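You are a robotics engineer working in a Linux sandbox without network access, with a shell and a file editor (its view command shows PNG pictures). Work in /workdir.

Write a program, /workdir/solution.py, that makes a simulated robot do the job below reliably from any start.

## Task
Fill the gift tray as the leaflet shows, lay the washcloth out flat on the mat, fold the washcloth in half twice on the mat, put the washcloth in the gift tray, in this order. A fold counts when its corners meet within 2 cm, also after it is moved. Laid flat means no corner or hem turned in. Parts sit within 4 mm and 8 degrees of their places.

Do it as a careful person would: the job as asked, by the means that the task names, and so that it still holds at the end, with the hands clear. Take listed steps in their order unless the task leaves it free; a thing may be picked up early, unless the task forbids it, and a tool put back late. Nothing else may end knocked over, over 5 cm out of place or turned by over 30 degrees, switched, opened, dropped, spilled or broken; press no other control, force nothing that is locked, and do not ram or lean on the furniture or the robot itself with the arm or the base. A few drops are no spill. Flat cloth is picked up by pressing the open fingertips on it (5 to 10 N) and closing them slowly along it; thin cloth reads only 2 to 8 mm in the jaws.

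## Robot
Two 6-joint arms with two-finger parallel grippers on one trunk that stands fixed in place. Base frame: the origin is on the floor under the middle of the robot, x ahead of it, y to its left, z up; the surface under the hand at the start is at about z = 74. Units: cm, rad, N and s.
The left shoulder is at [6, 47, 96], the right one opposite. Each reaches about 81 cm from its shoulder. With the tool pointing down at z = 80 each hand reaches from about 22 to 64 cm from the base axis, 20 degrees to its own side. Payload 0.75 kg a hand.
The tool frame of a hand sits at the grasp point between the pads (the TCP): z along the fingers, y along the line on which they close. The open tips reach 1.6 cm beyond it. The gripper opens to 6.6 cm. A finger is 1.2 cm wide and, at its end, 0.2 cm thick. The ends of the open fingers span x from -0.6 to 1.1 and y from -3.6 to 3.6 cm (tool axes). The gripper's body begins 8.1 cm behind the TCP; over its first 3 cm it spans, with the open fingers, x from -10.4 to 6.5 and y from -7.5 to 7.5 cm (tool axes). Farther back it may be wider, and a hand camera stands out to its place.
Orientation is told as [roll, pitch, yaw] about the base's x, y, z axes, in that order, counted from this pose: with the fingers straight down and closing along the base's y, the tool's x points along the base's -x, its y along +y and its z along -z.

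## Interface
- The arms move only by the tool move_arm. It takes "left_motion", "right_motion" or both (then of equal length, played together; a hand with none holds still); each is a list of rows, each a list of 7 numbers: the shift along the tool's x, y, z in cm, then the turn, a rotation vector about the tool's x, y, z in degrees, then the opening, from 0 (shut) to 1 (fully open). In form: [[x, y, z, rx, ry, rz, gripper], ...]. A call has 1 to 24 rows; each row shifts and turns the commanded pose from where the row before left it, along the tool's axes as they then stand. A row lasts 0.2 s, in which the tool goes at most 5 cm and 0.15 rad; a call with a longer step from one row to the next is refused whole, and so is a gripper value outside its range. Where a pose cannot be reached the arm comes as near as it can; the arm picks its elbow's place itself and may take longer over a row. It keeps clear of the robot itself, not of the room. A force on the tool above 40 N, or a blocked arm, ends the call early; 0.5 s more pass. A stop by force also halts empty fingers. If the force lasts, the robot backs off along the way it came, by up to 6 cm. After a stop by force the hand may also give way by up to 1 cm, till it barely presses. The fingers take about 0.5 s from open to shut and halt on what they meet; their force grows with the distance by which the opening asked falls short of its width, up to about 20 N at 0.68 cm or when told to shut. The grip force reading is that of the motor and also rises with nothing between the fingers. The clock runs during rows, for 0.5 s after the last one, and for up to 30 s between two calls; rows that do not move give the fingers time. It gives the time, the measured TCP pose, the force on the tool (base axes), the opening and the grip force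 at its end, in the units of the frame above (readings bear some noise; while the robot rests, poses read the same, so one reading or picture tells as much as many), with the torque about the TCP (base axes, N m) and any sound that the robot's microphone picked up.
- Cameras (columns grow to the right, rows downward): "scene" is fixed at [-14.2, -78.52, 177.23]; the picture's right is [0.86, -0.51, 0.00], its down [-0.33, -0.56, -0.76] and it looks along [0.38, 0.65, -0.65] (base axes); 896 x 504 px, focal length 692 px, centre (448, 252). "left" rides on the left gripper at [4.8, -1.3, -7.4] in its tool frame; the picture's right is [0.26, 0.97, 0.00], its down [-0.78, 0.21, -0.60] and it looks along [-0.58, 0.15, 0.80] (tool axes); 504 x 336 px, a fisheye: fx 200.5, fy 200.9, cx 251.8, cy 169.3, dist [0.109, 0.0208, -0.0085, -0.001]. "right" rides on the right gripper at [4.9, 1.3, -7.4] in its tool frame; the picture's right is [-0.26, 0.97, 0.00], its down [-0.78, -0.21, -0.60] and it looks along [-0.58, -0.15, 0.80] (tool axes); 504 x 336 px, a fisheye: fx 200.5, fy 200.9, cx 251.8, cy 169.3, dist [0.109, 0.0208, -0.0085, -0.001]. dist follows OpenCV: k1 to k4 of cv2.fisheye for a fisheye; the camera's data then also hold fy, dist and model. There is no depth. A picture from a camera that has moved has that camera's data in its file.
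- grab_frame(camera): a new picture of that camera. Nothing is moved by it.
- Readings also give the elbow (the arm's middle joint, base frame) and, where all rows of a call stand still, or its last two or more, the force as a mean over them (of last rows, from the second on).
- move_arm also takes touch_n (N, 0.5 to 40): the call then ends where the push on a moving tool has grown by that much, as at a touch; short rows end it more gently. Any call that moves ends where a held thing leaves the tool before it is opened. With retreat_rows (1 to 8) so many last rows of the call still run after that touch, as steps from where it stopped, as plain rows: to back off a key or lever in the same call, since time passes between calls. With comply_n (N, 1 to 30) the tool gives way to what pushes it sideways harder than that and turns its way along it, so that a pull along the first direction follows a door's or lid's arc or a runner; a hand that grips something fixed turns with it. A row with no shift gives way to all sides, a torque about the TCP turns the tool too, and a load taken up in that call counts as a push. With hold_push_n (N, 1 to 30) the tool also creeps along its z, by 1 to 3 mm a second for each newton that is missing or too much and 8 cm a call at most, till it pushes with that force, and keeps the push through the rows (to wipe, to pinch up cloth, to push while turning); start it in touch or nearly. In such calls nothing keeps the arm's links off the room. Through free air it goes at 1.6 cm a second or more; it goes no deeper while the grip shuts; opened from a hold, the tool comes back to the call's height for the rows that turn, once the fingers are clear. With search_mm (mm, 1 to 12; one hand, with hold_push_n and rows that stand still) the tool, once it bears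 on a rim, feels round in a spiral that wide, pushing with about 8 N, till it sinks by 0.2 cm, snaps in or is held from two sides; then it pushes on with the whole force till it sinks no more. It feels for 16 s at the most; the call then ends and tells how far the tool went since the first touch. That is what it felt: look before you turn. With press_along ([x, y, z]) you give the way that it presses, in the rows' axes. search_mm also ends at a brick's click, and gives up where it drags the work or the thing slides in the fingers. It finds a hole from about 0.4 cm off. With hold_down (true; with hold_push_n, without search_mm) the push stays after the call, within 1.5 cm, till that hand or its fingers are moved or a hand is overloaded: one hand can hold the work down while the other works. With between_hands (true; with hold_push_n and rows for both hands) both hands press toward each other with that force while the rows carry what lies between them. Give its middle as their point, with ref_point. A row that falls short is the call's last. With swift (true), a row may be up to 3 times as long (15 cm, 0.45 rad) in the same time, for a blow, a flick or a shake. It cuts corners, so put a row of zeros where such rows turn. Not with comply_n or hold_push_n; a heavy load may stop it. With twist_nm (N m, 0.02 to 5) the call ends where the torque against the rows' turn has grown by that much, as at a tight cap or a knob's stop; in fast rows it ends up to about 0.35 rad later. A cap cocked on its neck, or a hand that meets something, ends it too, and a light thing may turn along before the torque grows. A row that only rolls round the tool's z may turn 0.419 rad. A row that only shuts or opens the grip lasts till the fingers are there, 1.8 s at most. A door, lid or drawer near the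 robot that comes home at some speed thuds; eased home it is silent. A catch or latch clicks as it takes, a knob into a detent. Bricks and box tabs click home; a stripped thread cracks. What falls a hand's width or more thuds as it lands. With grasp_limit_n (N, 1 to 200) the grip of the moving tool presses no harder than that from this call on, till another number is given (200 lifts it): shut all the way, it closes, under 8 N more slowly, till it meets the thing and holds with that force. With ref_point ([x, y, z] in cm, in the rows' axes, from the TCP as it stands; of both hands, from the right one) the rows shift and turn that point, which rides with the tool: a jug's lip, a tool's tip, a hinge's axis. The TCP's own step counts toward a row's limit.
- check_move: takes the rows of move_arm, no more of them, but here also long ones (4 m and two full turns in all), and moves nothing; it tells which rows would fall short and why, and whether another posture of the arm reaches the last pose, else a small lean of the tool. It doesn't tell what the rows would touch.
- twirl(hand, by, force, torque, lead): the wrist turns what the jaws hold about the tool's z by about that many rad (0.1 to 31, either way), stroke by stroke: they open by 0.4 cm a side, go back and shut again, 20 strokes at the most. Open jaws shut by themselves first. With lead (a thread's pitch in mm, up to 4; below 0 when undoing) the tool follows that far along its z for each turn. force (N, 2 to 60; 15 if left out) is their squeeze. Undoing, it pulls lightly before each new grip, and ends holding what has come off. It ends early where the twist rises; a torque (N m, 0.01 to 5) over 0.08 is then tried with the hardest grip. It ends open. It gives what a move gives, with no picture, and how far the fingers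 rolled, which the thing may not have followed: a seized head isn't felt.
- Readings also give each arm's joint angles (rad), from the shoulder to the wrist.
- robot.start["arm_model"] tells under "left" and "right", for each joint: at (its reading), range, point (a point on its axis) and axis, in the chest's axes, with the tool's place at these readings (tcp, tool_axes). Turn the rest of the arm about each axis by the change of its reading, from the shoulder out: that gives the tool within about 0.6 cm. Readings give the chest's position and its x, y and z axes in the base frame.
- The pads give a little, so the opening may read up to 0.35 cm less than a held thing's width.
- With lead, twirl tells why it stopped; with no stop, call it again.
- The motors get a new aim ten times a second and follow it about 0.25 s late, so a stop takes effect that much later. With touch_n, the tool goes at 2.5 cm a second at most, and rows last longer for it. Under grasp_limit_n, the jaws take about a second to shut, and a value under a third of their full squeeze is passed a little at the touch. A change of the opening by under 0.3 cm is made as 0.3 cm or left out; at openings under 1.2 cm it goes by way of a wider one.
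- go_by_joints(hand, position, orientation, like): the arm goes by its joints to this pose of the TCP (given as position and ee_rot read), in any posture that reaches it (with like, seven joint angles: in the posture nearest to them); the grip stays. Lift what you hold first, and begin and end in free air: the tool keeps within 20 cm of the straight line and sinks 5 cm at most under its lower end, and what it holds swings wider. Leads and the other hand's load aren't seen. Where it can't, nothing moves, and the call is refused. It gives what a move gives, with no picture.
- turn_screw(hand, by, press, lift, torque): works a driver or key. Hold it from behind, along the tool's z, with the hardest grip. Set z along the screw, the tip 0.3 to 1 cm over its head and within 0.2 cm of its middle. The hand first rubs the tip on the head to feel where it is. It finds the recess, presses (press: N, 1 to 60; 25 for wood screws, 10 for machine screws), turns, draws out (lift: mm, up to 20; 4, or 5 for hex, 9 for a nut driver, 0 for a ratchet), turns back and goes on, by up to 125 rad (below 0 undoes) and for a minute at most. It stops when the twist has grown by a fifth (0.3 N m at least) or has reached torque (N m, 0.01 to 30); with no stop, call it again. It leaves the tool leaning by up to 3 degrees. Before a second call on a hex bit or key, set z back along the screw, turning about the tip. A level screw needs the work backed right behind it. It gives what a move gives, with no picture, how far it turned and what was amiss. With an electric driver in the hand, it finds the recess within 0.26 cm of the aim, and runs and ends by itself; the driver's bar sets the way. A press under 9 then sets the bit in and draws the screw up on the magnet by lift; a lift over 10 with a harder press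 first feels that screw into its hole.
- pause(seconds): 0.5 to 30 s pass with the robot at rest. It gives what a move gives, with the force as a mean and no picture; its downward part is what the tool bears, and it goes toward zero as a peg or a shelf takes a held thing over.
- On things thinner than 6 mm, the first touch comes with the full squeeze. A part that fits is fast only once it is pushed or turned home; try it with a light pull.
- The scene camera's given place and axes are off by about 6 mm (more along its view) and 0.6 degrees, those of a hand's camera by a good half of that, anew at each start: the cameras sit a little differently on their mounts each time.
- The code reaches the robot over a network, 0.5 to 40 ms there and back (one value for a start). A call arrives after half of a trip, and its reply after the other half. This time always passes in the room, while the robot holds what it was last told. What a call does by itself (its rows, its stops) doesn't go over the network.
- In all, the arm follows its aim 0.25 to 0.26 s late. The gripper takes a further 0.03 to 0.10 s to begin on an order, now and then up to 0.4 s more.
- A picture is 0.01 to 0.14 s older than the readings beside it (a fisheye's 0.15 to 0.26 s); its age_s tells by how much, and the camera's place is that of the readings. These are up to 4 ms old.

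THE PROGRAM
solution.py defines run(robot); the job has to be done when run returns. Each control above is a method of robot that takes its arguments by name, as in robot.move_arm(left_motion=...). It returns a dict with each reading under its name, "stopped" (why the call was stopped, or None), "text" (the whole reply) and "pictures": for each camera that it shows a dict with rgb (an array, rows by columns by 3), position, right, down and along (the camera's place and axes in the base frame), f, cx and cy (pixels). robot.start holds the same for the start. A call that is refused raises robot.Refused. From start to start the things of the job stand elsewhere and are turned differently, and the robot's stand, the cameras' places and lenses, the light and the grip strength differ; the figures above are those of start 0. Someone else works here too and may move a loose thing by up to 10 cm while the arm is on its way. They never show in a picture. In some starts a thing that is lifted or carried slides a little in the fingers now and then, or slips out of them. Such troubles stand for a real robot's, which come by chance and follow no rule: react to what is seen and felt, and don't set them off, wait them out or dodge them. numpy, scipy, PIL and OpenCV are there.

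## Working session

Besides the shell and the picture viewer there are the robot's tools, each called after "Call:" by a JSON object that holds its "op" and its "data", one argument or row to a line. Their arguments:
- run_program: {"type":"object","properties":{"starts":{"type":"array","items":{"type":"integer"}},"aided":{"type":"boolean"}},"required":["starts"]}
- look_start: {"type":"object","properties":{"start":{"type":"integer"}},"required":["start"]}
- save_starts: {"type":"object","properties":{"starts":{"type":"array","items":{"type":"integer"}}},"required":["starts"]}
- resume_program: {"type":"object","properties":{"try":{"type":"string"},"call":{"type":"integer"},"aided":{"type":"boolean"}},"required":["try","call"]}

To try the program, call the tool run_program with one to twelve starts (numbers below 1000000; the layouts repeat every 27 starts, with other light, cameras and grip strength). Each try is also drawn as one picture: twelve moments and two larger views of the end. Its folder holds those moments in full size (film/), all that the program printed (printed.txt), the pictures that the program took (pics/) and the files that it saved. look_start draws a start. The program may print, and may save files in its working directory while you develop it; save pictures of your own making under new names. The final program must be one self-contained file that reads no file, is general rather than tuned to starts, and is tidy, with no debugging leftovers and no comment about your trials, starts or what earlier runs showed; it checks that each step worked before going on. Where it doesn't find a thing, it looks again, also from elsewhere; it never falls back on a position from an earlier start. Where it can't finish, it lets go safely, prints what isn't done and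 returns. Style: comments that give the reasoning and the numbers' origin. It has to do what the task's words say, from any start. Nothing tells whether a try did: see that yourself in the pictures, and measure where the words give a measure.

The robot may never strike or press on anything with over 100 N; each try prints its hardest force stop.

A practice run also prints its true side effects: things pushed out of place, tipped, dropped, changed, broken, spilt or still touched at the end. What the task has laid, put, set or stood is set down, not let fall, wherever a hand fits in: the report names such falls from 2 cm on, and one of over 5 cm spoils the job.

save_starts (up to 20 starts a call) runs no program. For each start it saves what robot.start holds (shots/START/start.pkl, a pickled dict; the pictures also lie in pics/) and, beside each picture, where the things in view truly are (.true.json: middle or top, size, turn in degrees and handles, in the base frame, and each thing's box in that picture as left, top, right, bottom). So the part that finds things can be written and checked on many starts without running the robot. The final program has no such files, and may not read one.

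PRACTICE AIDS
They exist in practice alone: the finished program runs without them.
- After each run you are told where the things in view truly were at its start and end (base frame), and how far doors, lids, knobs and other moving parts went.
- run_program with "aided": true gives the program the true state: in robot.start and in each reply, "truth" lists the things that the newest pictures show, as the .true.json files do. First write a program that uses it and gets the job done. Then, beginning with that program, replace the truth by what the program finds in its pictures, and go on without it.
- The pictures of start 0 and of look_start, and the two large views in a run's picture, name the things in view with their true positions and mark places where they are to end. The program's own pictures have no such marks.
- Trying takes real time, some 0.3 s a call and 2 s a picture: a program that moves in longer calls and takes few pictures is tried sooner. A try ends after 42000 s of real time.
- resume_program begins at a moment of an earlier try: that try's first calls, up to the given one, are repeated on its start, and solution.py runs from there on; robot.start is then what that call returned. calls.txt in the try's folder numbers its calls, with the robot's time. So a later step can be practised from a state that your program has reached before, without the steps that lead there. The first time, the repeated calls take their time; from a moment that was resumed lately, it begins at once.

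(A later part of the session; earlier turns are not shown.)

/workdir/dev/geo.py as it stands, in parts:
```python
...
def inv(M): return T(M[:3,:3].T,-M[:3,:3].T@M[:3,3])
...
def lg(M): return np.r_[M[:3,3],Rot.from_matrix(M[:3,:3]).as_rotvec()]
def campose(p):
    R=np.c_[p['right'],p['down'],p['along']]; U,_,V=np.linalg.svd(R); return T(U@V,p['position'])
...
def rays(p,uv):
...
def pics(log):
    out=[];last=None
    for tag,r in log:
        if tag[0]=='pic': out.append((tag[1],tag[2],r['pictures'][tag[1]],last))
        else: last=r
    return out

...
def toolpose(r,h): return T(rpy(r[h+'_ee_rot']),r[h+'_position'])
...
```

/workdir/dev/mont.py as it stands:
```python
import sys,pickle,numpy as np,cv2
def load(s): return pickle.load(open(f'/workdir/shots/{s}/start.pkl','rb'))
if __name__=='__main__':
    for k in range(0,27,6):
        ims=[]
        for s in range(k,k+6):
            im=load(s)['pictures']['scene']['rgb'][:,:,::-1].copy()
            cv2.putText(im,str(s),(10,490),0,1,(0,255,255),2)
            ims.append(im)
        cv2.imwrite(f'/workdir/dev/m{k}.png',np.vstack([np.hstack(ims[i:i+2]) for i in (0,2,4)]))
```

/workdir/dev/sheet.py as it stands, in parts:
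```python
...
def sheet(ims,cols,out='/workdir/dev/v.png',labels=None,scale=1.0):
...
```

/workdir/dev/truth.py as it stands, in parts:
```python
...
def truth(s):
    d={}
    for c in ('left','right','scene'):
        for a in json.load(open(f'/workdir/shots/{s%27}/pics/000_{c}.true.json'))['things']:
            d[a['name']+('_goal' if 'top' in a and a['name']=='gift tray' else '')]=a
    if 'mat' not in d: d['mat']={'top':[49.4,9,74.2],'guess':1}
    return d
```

View /workdir/dev/v.png

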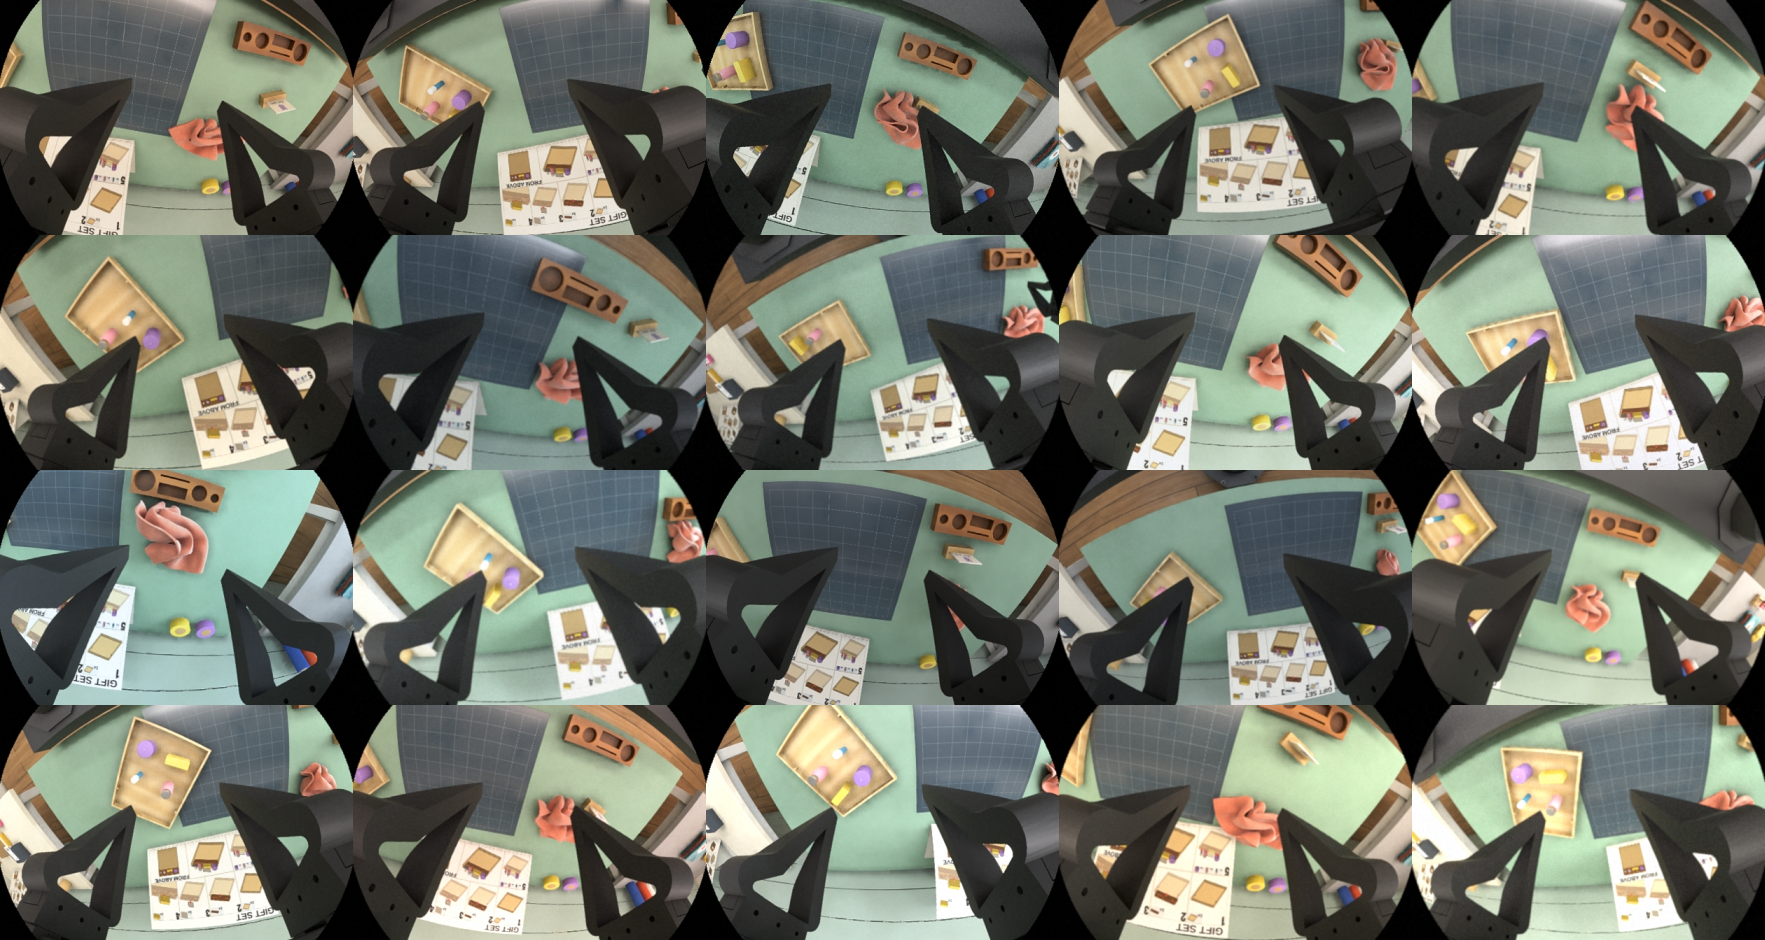

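```bash
cd /workdir; cat > dev/fing.py <<'E'
from geo import *; from sheet import sheet; from mont import load
from scipy.optimize import minimize
np.set_printoptions(precision=2,suppress=True,linewidth=200)
L=pics(pickle.load(open('runs/003_start0/log.pkl','rb')))
V=[(c,p,r) for c,t,p,r in L if t in('g0.75','g0.5','g0.25','g0.0','g1.0','tray0_88')]
def hit(o,d,pl):
    den=d@pl[:,:3].T; num=pl[:,3]-pl[:,:3]@o; t=num/np.where(abs(den)<1e-9,1e-9,den)
    return np.where(den<0,t,0).max(-1)<np.where(den>0,t,1e9).min(-1)
def solids(x,w,s):
    a,b,c,d,e,z1,y1,x1,x2,y0,k=x; h=w/2
    f=np.array([[0,-s,0,-h],[0,0,1,1.6],[1,0,b,a+b*1.6],[-1,0,d,c+d*1.6],[0,s,e,h+0.25+e*1.6],[0,0,-1,7]])
    g=np.array([[0,-s,0,-h-y0],[0,s,0,h+y1],[0,0,1,z1],[1,0,k,x1+k*z1],[-1,0,0,x2],[0,0,-1,9]])
    return f,g
data=[]
for c,p,r in V:
    X=inv(toolpose(r,c))@campose(p); uv=np.stack(np.meshgrid(np.arange(0,504,3),np.arange(0,336,3)),-1)
    d=rays(p,uv)@X[:3,:3].T; g=cv2.GaussianBlur(p['rgb'],(0,0),1).astype(float)[::3,::3]
    dark=(g.max(2)<75)&(g[...,2]<g[...,0]*1.15)&(g[...,0]<g[...,2]*1.3)
    valid=(np.hypot(uv[...,0]-252,uv[...,1]-169)<235)&(uv[...,1]<290)
    if c=='left': valid&=~((uv[...,0]<205)&dark&(uv[...,1]<175-0*uv[...,0]))&~((uv[...,0]<190)&dark)
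    data.append((X[:3,3],d,dark,valid,r[c+'_gripper_width']))
def masks(x): return [np.any([hit(o,d,S) for s in(1,-1) for S in solids(x,w,s)],0) for o,d,_,_,w in data]
def cost(x): return sum(((dk&~m)&v).sum()*3+((m&~dk)&v).sum() for m,(_,_,dk,v,_) in zip(masks(x),data))
x=np.array([.65,.15,.65,.15,.45,-2.5,4,1.5,1.5,1,0.]); rng=np.random.default_rng(0); best=cost(x); sc=np.array([.1,.03,.1,.03,.04,.2,.3,.2,.2,.2,.05])
for i in range(1500):
    y=x+sc*rng.normal(size=11)*(rng.random(11)<.3); c=cost(y)
    if c<best: best,x=c,y
print(x,best); ims=[]
for m,(c,p,r) in zip(masks(x),V):
    im=p['rgb'][:,:,::-1].copy(); m=cv2.resize(m.astype(np.uint8),(504,336),interpolation=cv2.INTER_NEAREST)
    im=cv2.convertScaleAbs(im,alpha=1.5); cv2.drawContours(im,cv2.findContours(m,cv2.RETR_LIST,1)[0],-1,(0,0,255),1); ims.append(im)
sheet(ims,3)
for c,t,p,r in pics(pickle.load(open('runs/004_start2/log.pkl','rb')))[::9]: print(c,lg(inv(toolpose(r,c))@campose(p))*[1,1,1,100,100,100], np.percentile(p['rgb'][260:300,40:120].reshape(-1,3),50,axis=0))
E
python3 dev/fing.py
```

```text
[ 1.27  0.11  0.41  0.13  0.38 -3.01  3.92  2.13  2.19  0.53 -0.28] 9469
left [  4.81  -1.34  -7.37 -54.46 -41.83 126.59] [35. 38. 35.]
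left [  4.85  -1.36  -7.39 -54.48 -41.85 126.6 ] [37. 40. 38.]
left [  4.87  -1.26  -7.37 -54.42 -42.05 126.55] [30. 30. 27.]
left [  4.79  -1.29  -7.39 -54.3  -41.73 126.59] [36. 37. 33.]
right [  4.8    1.26  -7.43 -44.99 -58.24 176.03] [50.  53.  52.5]
right [  4.89   1.29  -7.42 -44.65 -58.3  175.96] [44. 47. 46.]
right [  4.86   1.26  -7.39 -44.91 -58.36 175.94] [44. 45. 40.]
```

View /workdir/dev/v.png

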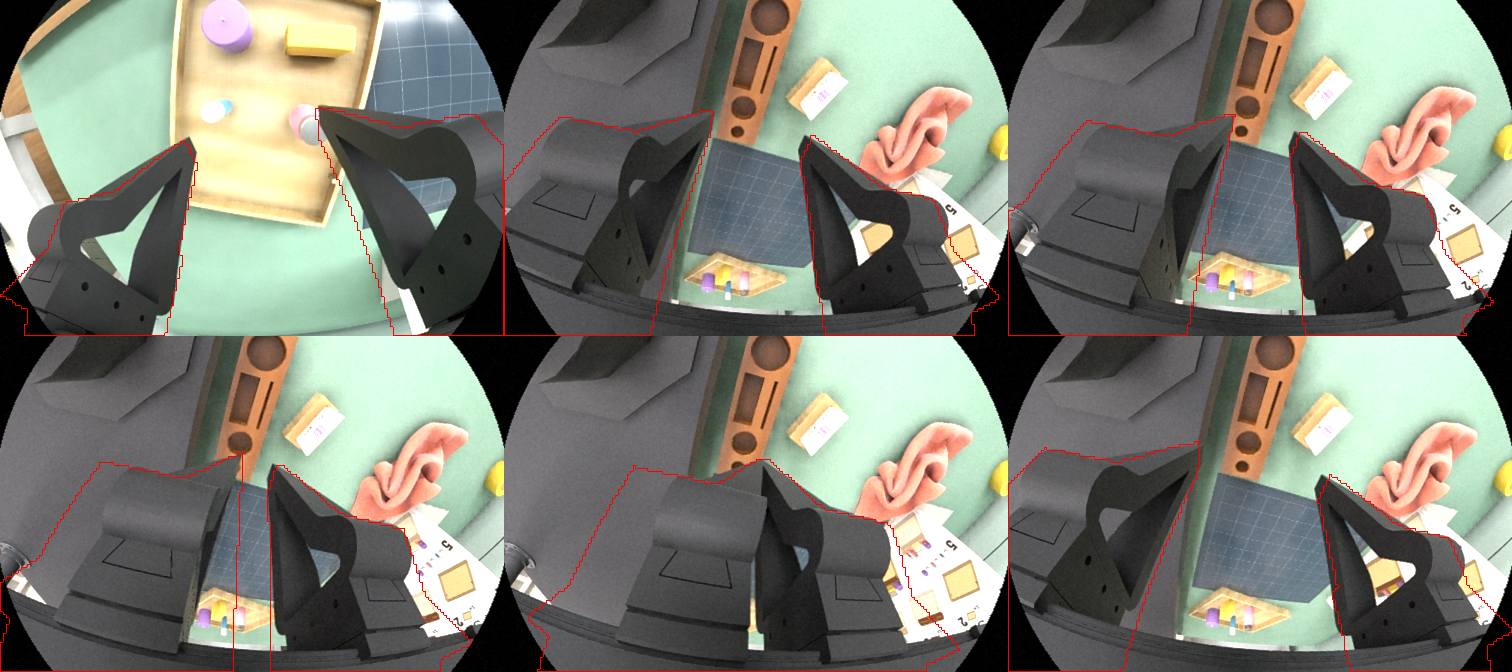

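```bash
cd /workdir; mkdir -p src; cat > src/a_core.py <<'E'
import itertools
import time

import cv2
import numpy as np
from scipy.optimize import least_squares

TABLE = 74.0      # height of the table top; all heights are calibrated to it
TIP = 1.6         # the fingertips reach this far beyond the TCP
FULL_OPEN = 6.6   # widest opening of the jaws
UP = np.array([0.0, 0.0, 1.0])
DOWN_AXES = np.diag([-1.0, 1.0, -1.0])   # tool axes at roll = pitch = yaw = 0


class Trouble(Exception):
    """A step did not work; the text says which."""


# ---------------------------------------------------------------------------
# Poses (4 x 4 matrices, cm; angles named yaw or tilt are in degrees)
# ---------------------------------------------------------------------------

def rot(vector):
    return cv2.Rodrigues(np.array(vector, float))[0]


def rotvec(R):
    axis = np.array([R[2, 1] - R[1, 2], R[0, 2] - R[2, 0], R[1, 0] - R[0, 1]]) / 2
    sin, cos = np.linalg.norm(axis), (np.trace(R) - 1) / 2
    if cos < -0.9:
        return cv2.Rodrigues(np.ascontiguousarray(R))[0].ravel()
    return axis * (np.arctan2(sin, cos) / sin if sin > 1e-12 else 1.0)


def pose(position=(0, 0, 0), R=None):
    M = np.eye(4)
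    M[:3, 3] = position
    if R is not None:
        M[:3, :3] = R
    return M


def spin(yaw):
    return rot(UP * np.radians(yaw))


def upright(x, y, z, yaw):
    return pose((x, y, z), spin(yaw))


def yaw_of(M):
    return bearing(M[:2, 0])


def bearing(v):
    return np.degrees(np.arctan2(v[1], v[0]))


def heading(yaw):
    return spin(yaw)[:, 0]


def wrap(angle, period=360.0):
    return (angle + period / 2) % period - period / 2


def unit(v):
    return v / np.maximum(np.linalg.norm(v, axis=-1, keepdims=True), 1e-9)


def norm(v):
    return np.linalg.norm(v, axis=-1)


def inv(M):
    return pose(-M[:3, :3].T @ M[:3, 3], M[:3, :3].T)


def apply(M, points):
    return np.asarray(points, float) @ M[:3, :3].T + M[:3, 3]


def from_six(v):
    return pose(v[:3], rot(v[3:]))


def to_six(M):
    return np.r_[M[:3, 3], rotvec(M[:3, :3])]


def shifted(M, by):
    return pose(M[:3, 3] + by, M[:3, :3])


def raised(M, height):
    return shifted(M, UP * height)


def orthonormal(R):
    u, _, vt = np.linalg.svd(R)
    return u @ vt


def camera_pose(picture):
    axes = np.c_[picture["right"], picture["down"], picture["along"]]
    return pose(picture["position"], orthonormal(axes))


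# ---------------------------------------------------------------------------
# Arms
# ---------------------------------------------------------------------------

JOINTS = [0, 1, 3, 4, 5, 6]   # the third of the seven readings is a dummy
HAND_LENGTH = 20.0            # wrist centre to TCP, from the arm model
WRIST_REACH = 59.3            # upper arm 30.6 + forearm 30, less a bend of the elbow
# Friction leaves a sliding joint this far behind its aim (rad, measured by
# creeping each joint both ways). They are first values; each arm refines them.
JOINT_LAG = np.array([0.007, 0.014, 0.016, 0.012, 0.007, 0.012])


class Arm:
    """Kinematics and state of one arm.

    The readings come from the motors and are off by constant joint offsets.
    `nominal` maps joints to the pose that the robot reports and is commanded
    in; `true` maps them to where the hand really is, once calibrated.
    """

    def __init__(self, name, start):
        model = start["arm_model"][name]
        chest = np.array(start["chest position"])
        self.name = name
        self.side = 1 if name == "left" else -1
        self.rest = np.array(model["at"])[JOINTS]
        self.range = np.array(model["range"])[JOINTS]
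        self.points = np.array(model["point"])[JOINTS] + chest
        self.axes = unit(np.array(model["axis"])[JOINTS])
        self.home = pose(model["tcp"] + chest, orthonormal(np.array(model["tool_axes"]).T))
        self.shoulder = self.points[1]
        self.errors = np.zeros(18)   # joint offsets, camera mount, arm base
        self.lag = {1: -JOINT_LAG.copy(), -1: JOINT_LAG.copy()}
        self.opening = 1.0
        self.read(start)
        self.aim = self.q.copy()
        self.lost_aim = True
        self.mounts = [to_six(inv(self.nominal(self.q)) @ camera_pose(start["pictures"][name]))]

    def read(self, reply):
        roll, pitch, yaw = reply[self.name + "_ee_rot"]
        R = rot([0, 0, yaw]) @ rot([0, pitch, 0]) @ rot([roll, 0, 0]) @ DOWN_AXES
        # The pose is told to 0.1 mm, the joints only to 1 mrad: refine them.
        joints = np.array(reply[self.name + "_joint angles"])[JOINTS]
        self.q = self.invert(pose(reply[self.name + "_position"], R), joints)
        self.force = np.array(reply[self.name + "_contact_force"])
        self.width = reply[self.name + "_gripper_width"]
        self.squeeze = reply[self.name + "_gripper_force"]

    def chain(self, q):
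        """Tool pose and its Jacobian by the product of the joints' turns."""
        M, axes, points = np.eye(4), [], []
        for axis, point, angle in zip(self.axes, self.points, q - self.rest):
            axes.append(M[:3, :3] @ axis)
            points.append(apply(M, point))
            R = rot(axis * angle)
            M = M @ pose(point - R @ point, R)
        M = M @ self.home
        return M, np.vstack([np.cross(axes, M[:3, 3] - np.array(points)).T, np.array(axes).T])

    def nominal(self, q):
        return self.chain(q)[0]

    def invert(self, target, q):
        """Damped Newton steps from q to the joints of a nominal pose."""
        scale = np.r_[1, 1, 1, [HAND_LENGTH] * 3]
        for _ in range(40):
            M, J = self.chain(q)
            miss = scale * np.r_[target[:3, 3] - M[:3, 3], rotvec(target[:3, :3] @ M[:3, :3].T)]
            if np.abs(miss).max() < 1e-3:
                break
            J = J * scale[:, None]
            step = np.linalg.solve(J.T @ J + 0.05 * np.eye(6), J.T @ miss)
            q = q + step / max(1.0, np.abs(step).max() / 0.4)
        return q

    def base(self, errors):
        return pose(self.shoulder) @ from_six(errors[12:]) @ pose(-self.shoulder)

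    def true(self, q, errors=None):
        errors = self.errors if errors is None else errors
        return self.base(errors) @ self.nominal(q + errors[:6])

    def mount(self, errors=None):
        """True pose of the camera in the tool frame."""
        errors = self.errors if errors is None else errors
        return from_six(errors[6:12]) @ self.told_mount()

    def told_mount(self):
        return from_six(np.mean(self.mounts, axis=0))

    @property
    def tool(self):
        return self.true(self.q)

    def solve(self, target, reach=WRIST_REACH):
        """Joints (elbow up, wrist unflipped) for a true pose, or None."""
        target = inv(self.base(self.errors)) @ target
        wrist = target[:3, 3] - HAND_LENGTH * target[:3, 2] - self.shoulder
        if norm(wrist) > reach:
            return None
        azimuth = np.radians(bearing(wrist))
        q = np.array([azimuth * self.axes[0, 2], 0.3, 1.4, 0.0, 1.2, 0.0])
        sideways = self.nominal(q)[:3, :2].T @ target[:3, 0]
        q[5] = np.arctan2(sideways[1], sideways[0]) * np.sign(self.axes[5] @ self.home[:3, 2])
        q = self.invert(target, q)
        if norm(to_six(inv(self.nominal(q)) @ target)) > 0.02:
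            return None
        q = q - self.errors[:6]
        q[5] = wrap(q[5], 2 * np.pi)
        inside = (q > self.range[:, 0] + 0.05) & (q < self.range[:, 1] - 0.05)
        # A nearly straight wrist would make the forearm spin: keep it bent.
        return q if inside.all() and q[4] > 0.25 and abs(q[3]) < 1.4 else None

    def azimuth(self, point):
        return bearing(np.asarray(point)[:2] - self.shoulder[:2])

    def hand(self, point, yaw, tilt=0.0):
        """Tool pose at a point: fingers down, the camera looking along yaw,
        then leaned by tilt so that the fingers point away from the shoulder."""
        lean = rot(np.radians(tilt) * heading(self.azimuth(point) - 90))
        return pose(point, lean @ spin(yaw) @ DOWN_AXES)

    def least_tilt(self, point, reach=WRIST_REACH - 2):
        """The smallest lean with which the hand gets to a point."""
        for tilt in range(0, 90, 2):
            if norm(point - HAND_LENGTH * self.hand(point, 0, tilt)[:3, 2] - self.shoulder) < reach:
                return tilt
        return 90

    def reaching(self, point, yaw, tilt=0.0):
        point = np.array(point, float)
        return self.hand(point, yaw, max(tilt, self.least_tilt(point)))

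    def aim_for(self, q, q_from):
        """The aim that friction turns into the joints q, and the joints' ways."""
        ways = np.where(np.abs(q - q_from) > 0.0012, np.sign(q - q_from), 0)
        return q - np.select([ways > 0, ways < 0], [self.lag[1], self.lag[-1]], q_from - self.aim), ways


def eased(count):
    """Shares of a path after each of so many rows, slower at both ends."""
    middle = np.arange(count) + 0.5
    steps = np.minimum(1.0, np.minimum(middle, count - middle) / 1.5)
    return np.cumsum(steps) / steps.sum()


class Body:
    """Both arms: motion, grip and pictures."""

    def __init__(self, robot):
        self.robot = robot
        self.left, self.right = self.arms = [Arm(name, robot.start) for name in ("left", "right")]
        self.moved = False
        self.table_colour = {}

    def call(self, control, **arguments):
        try:
            reply = getattr(self.robot, control)(**arguments)
        except self.robot.Refused as refusal:
            raise Trouble(f"{control} was refused: {refusal}") from None
        for arm in self.arms:
            arm.read(reply)
        self.moved = control != "pause"
        return reply

    def pause(self, seconds=0.5):
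        self.call("pause", seconds=seconds)

    def resync(self, arm):
        """Rows are relative to an aim that is unknown at first and after a stop;
        go_by_joints sets it anew. The hand has to be in free air."""
        M = arm.nominal(arm.q)
        R = M[:3, :3] @ DOWN_AXES
        angles = [np.arctan2(R[2, 1], R[2, 2]), -np.arcsin(R[2, 0]), np.arctan2(R[1, 0], R[0, 0])]
        aim = arm.q.copy()
        self.call("go_by_joints", hand=arm.name, position=M[:3, 3].tolist(),
                  orientation=[float(a) for a in angles], like=np.insert(aim, 2, 0).tolist())
        arm.aim, arm.lost_aim = aim, False

    @staticmethod
    def line(arm, start, end, count):
        """Rows for a straight way of the TCP. The orientation follows the
        joints, so that the wrist turns the way that its range allows."""
        first, last = arm.nominal(start), arm.nominal(end)
        rows, before = [], first
        for share in eased(count):
            M = arm.nominal(start + share * (end - start))
            M[:3, 3] = first[:3, 3] + share * (last[:3, 3] - first[:3, 3])
            rows.append(to_six(inv(before) @ M))
            before = M
        return np.array(rows)

    def play(self, aims, speed=20.0, openings=None, **options):
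        """Runs the arms together through their lists of aims; False if stopped."""
        rows = {arm: [] for arm in aims}
        for leg in range(len(next(iter(aims.values())))):
            for count in itertools.count(1):
                lines = [self.line(arm, ([arm.aim] + way)[leg], way[leg], count) for arm, way in aims.items()]
                steps = np.vstack(lines)
                # A row lasts 0.2 s and may turn by 0.15 rad.
                if norm(steps[:, :3]).max() <= speed * 0.2 and norm(steps[:, 3:]).max() <= 0.145:
                    break
            for arm, steps in zip(aims, lines):
                rows[arm].extend(steps)
        for arm, way in aims.items():
            if openings and arm in openings:
                arm.opening = float(np.clip(openings[arm] / FULL_OPEN, 0, 1))
            rows[arm] = [[*map(float, row[:3]), *map(float, np.degrees(row[3:])), arm.opening]
                         for row in rows[arm]]
            arm.aim = way[-1]
        for first in range(0, len(rows[arm]), 24):
            motions = {arm.name + "_motion": rows[arm][first:first + 24] for arm in aims}
            if self.call("move_arm", **motions, **options)["stopped"]:
                for arm in aims:
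                    arm.aim, arm.lost_aim = arm.q.copy(), True
                return False
        return True

    def move_both(self, paths, speed=20.0, openings=None, **options):
        """Moves hands through lists of true poses; False if stopped on the way."""
        aims = {}
        for arm, path in paths.items():
            joints = [arm.solve(M) for M in path]
            if any(q is None for q in joints):
                raise Trouble(f"the {arm.name} hand cannot reach {path[-1][:3, 3].round()}")
            aims[arm] = [arm.aim_for(q, before)[0] for q, before in zip(joints, [arm.q] + joints)]
        return self.play(aims, speed, openings, **options)

    def move(self, arm, *path, speed=20.0, opening=None, **options):
        return self.move_both({arm: path}, speed, None if opening is None else {arm: opening}, **options)

    def creep(self, arm, target, point=(0, 0, 0), within=0.08, tries=4):
        """Brings a point of the tool exactly to where the target pose has it,
        in free air. Each step shows how far the joints trail their aims, and
        the next one allows for that."""
        goal = arm.solve(target, WRIST_REACH + 0.7)
        if goal is None:
            raise Trouble(f"the {arm.name} hand cannot reach {target[:3, 3].round()}")
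        for _ in range(tries):
            miss = apply(arm.tool, point) - apply(target, point)
            if norm(miss * (1, 1, 0.5)) < within:
                return True
            aim, ways = arm.aim_for(goal, arm.q)
            if not self.play({arm: [aim]}, speed=5.0):
                return False
            for way in (1, -1):
                seen = np.clip(arm.q - aim, -0.05, 0.05)
                arm.lag[way] = np.where(ways == way, seen, arm.lag[way])
        return norm((apply(arm.tool, point) - apply(target, point)) * (1, 1, 0.5)) < within

    def grip(self, arms, opening, limit=200):
        """Sets the jaws of one or two hands; the second row lets them settle."""
        arms = arms if isinstance(arms, (list, tuple)) else [arms]
        for arm in arms:
            arm.opening = float(np.clip(opening / FULL_OPEN, 0, 1))
        motions = {arm.name + "_motion": [[0.0] * 6 + [arm.opening]] * 2 for arm in arms}
        self.call("move_arm", **motions, grasp_limit_n=limit)

    def look(self, arm):
        """A picture from a hand, with the calibrated pose of its camera."""
        if self.moved:
            self.pause()   # pictures are 0.26 s old, and the arm trails by as much
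        picture = self.robot.grab_frame(camera=arm.name)["pictures"][arm.name]
        told = camera_pose(picture)
        if len(arm.mounts) < 6:
            arm.mounts.append(to_six(inv(arm.nominal(arm.q)) @ told))
        arm.q = arm.invert(told @ inv(arm.told_mount()), arm.q)
        view = View(picture, arm.tool @ arm.mount(), arm)
        if arm.name not in self.table_colour:
            self.table_colour[arm.name] = view.find_table_colour()
        view.balance(self.table_colour[arm.name])
        return view
E
cat > src/b_view.py <<'E'


# ---------------------------------------------------------------------------
# Pictures
# ---------------------------------------------------------------------------

def finger_solids(width, margin=0.0):
    """Convex hulls of both fingers in the tool frame, as half spaces
    (normal, offset): a taper and the knuckle, fitted to their outlines."""
    solids = []
    for side in (1, -1):
        gap = width / 2
        taper = [[0, -side, 0, -gap], [0, 0, 1, TIP], [1, 0, 0.11, 1.4], [-1, 0, 0.13, 0.65],
                 [0, side, 0.38, gap + 0.86], [0, 0, -1, 7]]
        knuckle = [[0, -side, 0, -gap - 0.5], [0, side, 0, gap + 3.9], [0, 0, 1, -3.0],
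                   [1, 0, -0.28, 2.97], [-1, 0, 0, 2.2], [0, 0, -1, 9]]
        solids += [np.array(solid, float) + [0, 0, 0, margin] for solid in (taper, knuckle)]
    return solids


def entry(origin, directions, solid):
    """How far rays go till they enter a convex solid (inf where they miss it)."""
    rate = directions @ solid[:, :3].T
    t = (solid[:, 3] - solid[:, :3] @ origin) / np.where(np.abs(rate) < 1e-9, 1e-9, rate)
    near, far = np.where(rate < 0, t, 0).max(-1), np.where(rate >= 0, t, np.inf).min(-1)
    return np.where(near < far, near, np.inf)


def sample(image, pixels):
    """Bilinear values at an array of (column, row); zero outside the image."""
    flat = np.float32(pixels).reshape(-1, 2)
    padded = np.pad(flat, ((0, -len(flat) % 1024 + 1024), (0, 0))).reshape(-1, 1024, 2)
    values = cv2.remap(np.float32(image), padded, None, cv2.INTER_LINEAR)
    return values.reshape(-1, *image.shape[2:])[:len(flat)].reshape(pixels.shape[:-1] + image.shape[2:])


def disc(radius):
    return cv2.getStructuringElement(cv2.MORPH_ELLIPSE, (2 * radius + 1,) * 2)


class View:
    """One picture of a hand's fisheye camera and where it was taken from."""

    def __init__(self, picture, camera, arm):
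        self.rgb = np.float32(picture["rgb"])
        self.focal = np.array([picture["f"], picture["fy"]])
        self.centre = np.array([picture["cx"], picture["cy"]])
        self.bend = np.r_[picture["dist"][::-1], 1.0]
        self.camera, self.arm, self.q, self.tool = camera, arm, arm.q.copy(), arm.tool
        rows, columns = self.rgb.shape[:2]
        self.pixels = np.stack(np.meshgrid(np.arange(columns), np.arange(rows)), -1)
        # Usable pixels: inside the lens circle, above the gripper's rail (which
        # crosses the lowest 45 rows) and clear of the fingers.
        coarse = self.pixels[::2, ::2]
        mount = arm.mount()
        directions = self.own_rays(coarse) @ mount[:3, :3].T
        fingers = np.any([np.isfinite(entry(mount[:3, 3], directions, solid))
                          for solid in finger_solids(arm.width, 0.08)], axis=0)
        self.fingers = cv2.resize(np.uint8(fingers), (columns, rows), interpolation=cv2.INTER_NEAREST) > 0
        self.lens = (norm(self.pixels - self.centre) < 245) & (self.pixels[..., 1] < rows - 45)
        self.clear = self.lens & ~self.fingers

    @property
    def eye(self):
        return self.camera[:3, 3]

    def own_rays(self, pixels):
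        flat = (np.asarray(pixels, float) - self.centre) / self.focal
        bent = angle = np.maximum(norm(flat), 1e-9)
        for _ in range(10):
            angle = bent / np.polyval(self.bend, np.minimum(angle, 1.4) ** 2)
        return np.concatenate([flat * (np.sin(angle) / bent)[..., None], np.cos(angle)[..., None]], -1)

    def rays(self, pixels):
        return self.own_rays(pixels) @ self.camera[:3, :3].T

    def project(self, points):
        local = apply(inv(self.camera), points)
        off_axis = np.maximum(norm(local[..., :2]), 1e-9)
        angle = np.arctan2(off_axis, local[..., 2])
        bent = angle * np.polyval(self.bend, np.minimum(angle, 1.4) ** 2)
        return self.centre + self.focal * local[..., :2] * (bent / off_axis)[..., None]

    def on_level(self, pixels, z):
        """Where the pixels' rays meet the height z (far off if they never do)."""
        rays = self.rays(pixels)
        return self.eye + rays * ((z - self.eye[2]) / np.minimum(rays[..., 2], -1e-3))[..., None]

    def at(self, image, points):
        return sample(image, self.project(points))

    def find_table_colour(self):
        """The table is the commonest bright hue within the arms' reach."""
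        floor = self.on_level(self.pixels, TABLE)
        near = self.clear & (np.abs(floor[..., 0] - 42) < 22) & (np.abs(floor[..., 1]) < 60)
        colours = cv2.blur(self.rgb, (5, 5))[near] + 1
        colours = colours[colours[:, 1] > 1.04 * colours[:, 0]]
        greenness = colours[:, 1] ** 2 / (colours[:, 0] * colours[:, 2])
        return np.median(colours[greenness > np.percentile(greenness, 90) ** 0.7], axis=0)

    def balance(self, table_colour):
        """Takes out the camera's cast: logs of red/green, blue/green and green,
        each relative to the table's, so that the table is (0, 0, 0)."""
        self.smooth = cv2.GaussianBlur(self.rgb, (0, 0), 0.8)
        logs = np.log((self.smooth + 2) / (table_colour + 2))
        self.red, self.blue, self.light = logs[..., 0] - logs[..., 1], logs[..., 2] - logs[..., 1], logs[..., 1]

    def mask(self, kind):
        return COLOURS[kind](self.red, self.blue, self.light) & self.clear


# The things' colours in the units of View.balance, from pictures in all lights.
COLOURS = {
    "table": lambda r, b, v: (r + b < 0.14) & (np.abs(r - b) < 0.16) & (v > -0.75),
    "mat": lambda r, b, v: (b > 0.12) & (b - r > 0.03) & (v < -0.2),
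    "cloth": lambda r, b, v: (r > 0.45) & (b > -0.16) & (b < 0.15) & (v > -1.3),
}


# ---------------------------------------------------------------------------
# Fitting shapes to the edges in pictures
# ---------------------------------------------------------------------------

def polyline(corners, spacing=0.25, closed=True):
    """Points along a polygon, each with its tangent, clear of the corners."""
    corners = np.array(corners, float)
    ends = np.roll(corners, -1, axis=0) if closed else corners[1:]
    parts = []
    for a, b in zip(corners, ends):
        count = max(2, int(norm(b - a) / spacing))
        shares = (np.arange(count) + 0.75) / (count + 0.5)
        parts.append(np.c_[a + shares[:, None] * (b - a), np.tile(unit(b - a), (count, 1))])
    return np.vstack(parts)


def rectangle(x, y, length, width, z):
    """Corners, anticlockwise from above."""
    return np.array([[x + i * length / 2, y + j * width / 2, z] for i, j in ((-1, -1), (1, -1), (1, 1), (-1, 1))])


def find_edges(view, M, edges, image, reach, kind="step", least=3.0):
    """Looks across model edges for the image's own. Returns the model points
    that found one, with its pixel and normal.

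    kind: "step" is any change of colour, "drop" a fall from an edge's left to
    its right, "ridge" a thin bright line.
    """
    pixels = view.project(apply(M, edges[:, :3]))
    along = unit(view.project(apply(M, edges[:, :3] + 0.02 * edges[:, 3:6])) - pixels)
    across = np.c_[-along[:, 1], along[:, 0]]
    offsets = np.arange(-np.ceil(reach) - 2, np.ceil(reach) + 2.1, 0.5)
    grid = pixels[:, None] + across[:, None] * offsets[:, None]
    profile = sum(sample(image, grid + k * along[:, None]) for k in (-1, 0, 1)) / 3
    clear = sample(view.clear, grid) > 0.99
    clear = clear[:, :-8] & clear[:, 4:-4] & clear[:, 8:]
    if kind == "ridge":
        score = profile[:, 4:-4] - np.maximum(profile[:, :-8], profile[:, 8:])
    else:
        score = profile[:, 2:-6] - profile[:, 6:-2]
        score = norm(score) if kind == "step" else score
    offsets = offsets[4:-4]
    peaks = (score[:, 1:-1] >= score[:, :-2]) & (score[:, 1:-1] > score[:, 2:]) & clear[:, 1:-1]
    # A near edge counts for more than a far one of the same strength.
    ranking = np.where(peaks, score[:, 1:-1] * np.exp(-(offsets[1:-1] / reach) ** 2), 0)
    best, rows = ranking.argmax(1) + 1, np.arange(len(edges))
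    a, b, c = (score[rows, best + k] for k in (-1, 0, 1))
    found = (ranking.max(1, initial=0) > 0) & (b > least)
    offset = offsets[best] + 0.25 * (a - c) / np.minimum(a - 2 * b + c, -1e-6)
    return edges[found, :3], (pixels + across * offset[:, None])[found], across[found]


def fit_edges(sightings, M, prior, spread, scale):
    """Robust Gauss-Newton fit of the pose M to (view, offset, points, pixels,
    normals) sightings, held to a prior pose by the spreads of its six
    coordinates. Returns the pose, the misses in pixels and the information."""
    def misses(pose_):
        return np.concatenate([((view.project(apply(offset @ pose_, points)) - pixels) * normals).sum(1)
                               for view, offset, points, pixels, normals in sightings])

    stiffness = np.diag(1 / np.square(spread))
    for _ in range(4):
        miss = misses(M)
        J = np.array([(misses(M @ from_six(step)) - miss) / 1e-4 for step in np.eye(6) * 1e-4]).T
        # Neighbouring points share their errors, so each counts as good to 1 px at best.
        weights = 1 / (1 + (miss / scale) ** 2) ** 2 / max(1.0, scale) ** 2
        information = (J.T * weights) @ J + stiffness
        M = M @ from_six(-np.linalg.solve(information, (J.T * weights) @ miss + stiffness @ to_six(inv(prior) @ M)))
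    return M, misses(M), information


# ---------------------------------------------------------------------------
# The mat as a calibration target
# ---------------------------------------------------------------------------

MAT_HALF, MAT_TOP, MAT_PITCH = 19.0, TABLE + 0.2, 3.8   # 38 cm square, ruled in 9 x 9 cells
MAT_OUTLINE = polyline(rectangle(0, 0, 2 * MAT_HALF, 2 * MAT_HALF, 0), 0.5)
MAT_GRID = np.vstack([polyline(np.array([[k, -4.5, 0], [k, 4.5, 0]])[:, order] * MAT_PITCH, 0.5, False)
                      for k in np.arange(-4.5, 5) for order in ([0, 1, 2], [1, 0, 2])])


def mat_guesses(view):
    """Poses of the mat from its colour, best first. An uncalibrated camera may be
    turned by 6 degrees about any axis, so such turns are tried as well."""
    votes = np.float32(view.mask("mat")) - view.mask("table")
    xs, ys = np.arange(-10.0, 100.0), np.arange(-70.0, 60.0)
    plane = np.stack([*np.meshgrid(xs, ys, indexing="ij"), np.full((len(xs), len(ys)), MAT_TOP)], -1)
    guesses = []
    for angles in itertools.product(np.radians([-5, 0, 5]), repeat=3):
        turn = pose(view.eye) @ pose(R=rot(angles)) @ pose(-view.eye)
        seen = view.at(votes, apply(turn, plane))
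        inner, outer = (cv2.boxFilter(seen, -1, (n, n), normalize=False) for n in (38, 46))
        score = 2 * inner - outer
        i, j = np.unravel_index(score.argmax(), score.shape)
        guesses.append((score[i, j], turn @ pose((xs[i] - 0.5, ys[j] - 0.5, MAT_TOP))))
    return [M for _, M in sorted(guesses, key=lambda guess: -guess[0])]


def fit_mat(view, guess):
    """Pose of the mat by its outline and then its ruled lines; None if they don't fit."""
    mat, table = (cv2.GaussianBlur(np.float32(view.mask(kind)), (0, 0), 2) for kind in ("mat", "table"))
    border = (mat - table) * (cv2.dilate(mat, disc(4)) > 0.5) * (cv2.dilate(table, disc(4)) > 0.5)
    grey, spread, M = view.smooth.mean(2), np.r_[[3.0] * 3, [0.1] * 3], guess
    for reach in (16, 10, 6, 3):
        found = find_edges(view, M, MAT_OUTLINE, np.clip(border, -0.7, 0.7), reach, "drop", 0.45)
        M = fit_edges([(view, np.eye(4), *found)], M, guess, spread, reach / 3)[0]
    for reach in (4, 3, 2, 1.5):
        grid = MAT_GRID[view.at(cv2.dilate(mat, disc(2)), apply(M, MAT_GRID[:, :3])) > 0.5]
        if len(grid) < 200:
            return None
        found = find_edges(view, M, grid, grey, reach, "ridge", 1.5)
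        M, miss, information = fit_edges([(view, np.eye(4), *found)], M, guess, spread, reach / 4)
    # The lines repeat, so a fit that is one cell off shows only at the outline.
    rim = polyline(rectangle(0, 0, 2 * MAT_HALF - 2, 2 * MAT_HALF - 2, 0), 0.5)[:, :3]
    spills = (view.at(table, apply(M, rim)) > 0.5).sum()
    if (np.abs(miss) < 0.4).sum() < max(150, 0.4 * len(grid)) or spills > 10:
        return None
    return M, information


# How far an arm's errors may be from zero (rad and cm): the joint offsets, the
# camera's mount and the arm's base, after the figures given for the robot.
ERROR_SPREAD = np.r_[0.03, 0.02, 0.03, 0.08, 0.04, 0.04, [0.25] * 3, [0.005] * 3, [0.25] * 3, [0.006] * 3]


def adjust(arms, sightings, mat):
    """Fits both arms' errors and the mat's place to all sightings of the mat."""
    def unpack(x):
        return upright(x[0], x[1], MAT_TOP, x[2]), dict(zip(arms, x[3:].reshape(2, -1) * ERROR_SPREAD))

    def misses(x):
        place, errors = unpack(x)
        parts = [weight @ to_six(inv(arm.true(q, errors[arm]) @ arm.mount(errors[arm]) @ seen) @ place)
                 for arm, q, seen, weight in sightings]
        return np.concatenate(parts + [x[3:], [x[2] / 5]])

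    start = np.concatenate([mat[:2, 3], [yaw_of(mat)]] + [arm.errors / ERROR_SPREAD for arm in arms])
    mat, errors = unpack(least_squares(misses, start, method="lm", xtol=1e-4, ftol=1e-4).x)
    for arm in arms:
        arm.errors = errors[arm]
    return mat


def sight_mat(view, mat):
    """A sighting of the mat for `adjust`, or None."""
    for guess in itertools.chain([] if mat is None else [mat], mat_guesses(view)[:6]):
        fit = fit_mat(view, guess)
        if fit is not None:
            # Half a millimetre and a twentieth of a degree are left unexplained by the model.
            noise = np.linalg.inv(fit[1]) + np.diag(np.r_[[0.04] * 3, [0.001] * 3] ** 2)
            return view.arm, view.q, inv(view.camera) @ fit[0], np.linalg.cholesky(np.linalg.inv(noise)).T
    return None


def calibrate(body):
    """Looks at the mat from varied postures; returns its pose and the pictures."""
    for arm in body.arms:
        body.resync(arm)
    # (x, distance to the side, z, yaw toward the middle, tilt, lean sideways):
    # between them they move every joint. The hands stay 30 cm apart.
    postures = [(30, 22, 106, 15, 15, 0), (26, 16, 91, 40, 5, 20), (42, 16, 89, 110, 30, -15),
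                (44, 36, 100, 130, 0, 0), (34, 38, 102, 70, 10, -15), (30, 28, 104, 20, 20, 10)]
    sightings, views, mat = [], [], None
    for x, aside, z, yaw, tilt, lean in postures:
        middle = 0.0 if mat is None else np.clip(mat[1, 3], -12, 12)
        paths = {}
        for arm in body.arms:
            M = arm.reaching((x, middle + arm.side * aside, z), -arm.side * yaw, tilt)
            roll = rot(np.radians(arm.side * lean) * heading(arm.azimuth(M[:3, 3])))
            paths[arm] = [pose(M[:3, 3], roll @ M[:3, :3])]
        body.move_both(paths)
        for arm in body.arms:
            views.append(body.look(arm))
            sighting = sight_mat(views[-1], mat)
            if sighting is not None:
                sightings.append(sighting)
                mat = adjust(body.arms, sightings, views[-1].camera @ sighting[2] if mat is None else mat)
    if any(sum(sighting[0] is arm for sighting in sightings) < 3 for arm in body.arms):
        raise Trouble("the mat was not seen well enough to calibrate the arms")
    for view in views:
        view.tool = view.arm.true(view.q)
        view.camera = view.tool @ view.arm.mount()
    return mat, views
E
cat > dev/t_mat.py <<'E'
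import sys,pickle; sys.path.insert(0,'/workdir/dev')
exec(open('/workdir/src/a_core.py').read()+open('/workdir/src/b_view.py').read())
from mont import load; from truth import truth; from sheet import sheet
np.set_printoptions(precision=2,suppress=True,linewidth=200)
ims=[];n=0
for s in range(40):
    st=load(s)
    for h in ('left','right'):
        arm=Arm(h,st); t=time.time(); v=View(st['pictures'][h],arm.tool@arm.mount(),arm); c=v.find_table_colour(); v.balance(c)
        g=sight_mat(v,None)
        if g is None:
            im=np.uint8(v.rgb[:,:,::-1]).copy(); im[v.mask('mat')]=(255,0,0); im[v.mask('table')]//=2; ims.append(im); print(s,h,'fail',c)
        else:
            M=v.camera@g[2]; e=M[:3,3]-truth(s)['mat']['top']
            if norm(e)>5: print(s,h,e,np.degrees(rotvec(M[:3,:3])),round(time.time()-t,1))
if ims: sheet(ims[:16],4,scale=0.7)
E
python3 dev/t_mat.py
```

```text
7 left fail [169.4  194.76 162.92]
9 right fail [152.44 180.56 153.8 ]
10 left [-5.07 -3.37  0.56] [-4.29  4.67 -7.42] 0.1
20 right fail [144.6  166.   136.48]
23 left fail [152.52 199.6  182.64]
31 right fail [140.08 163.84 139.32]
32 right fail [130.96 153.56 131.36]
37 left [-4.34 -2.73  1.29] [-4.94  4.26 -6.05] 0.1
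```

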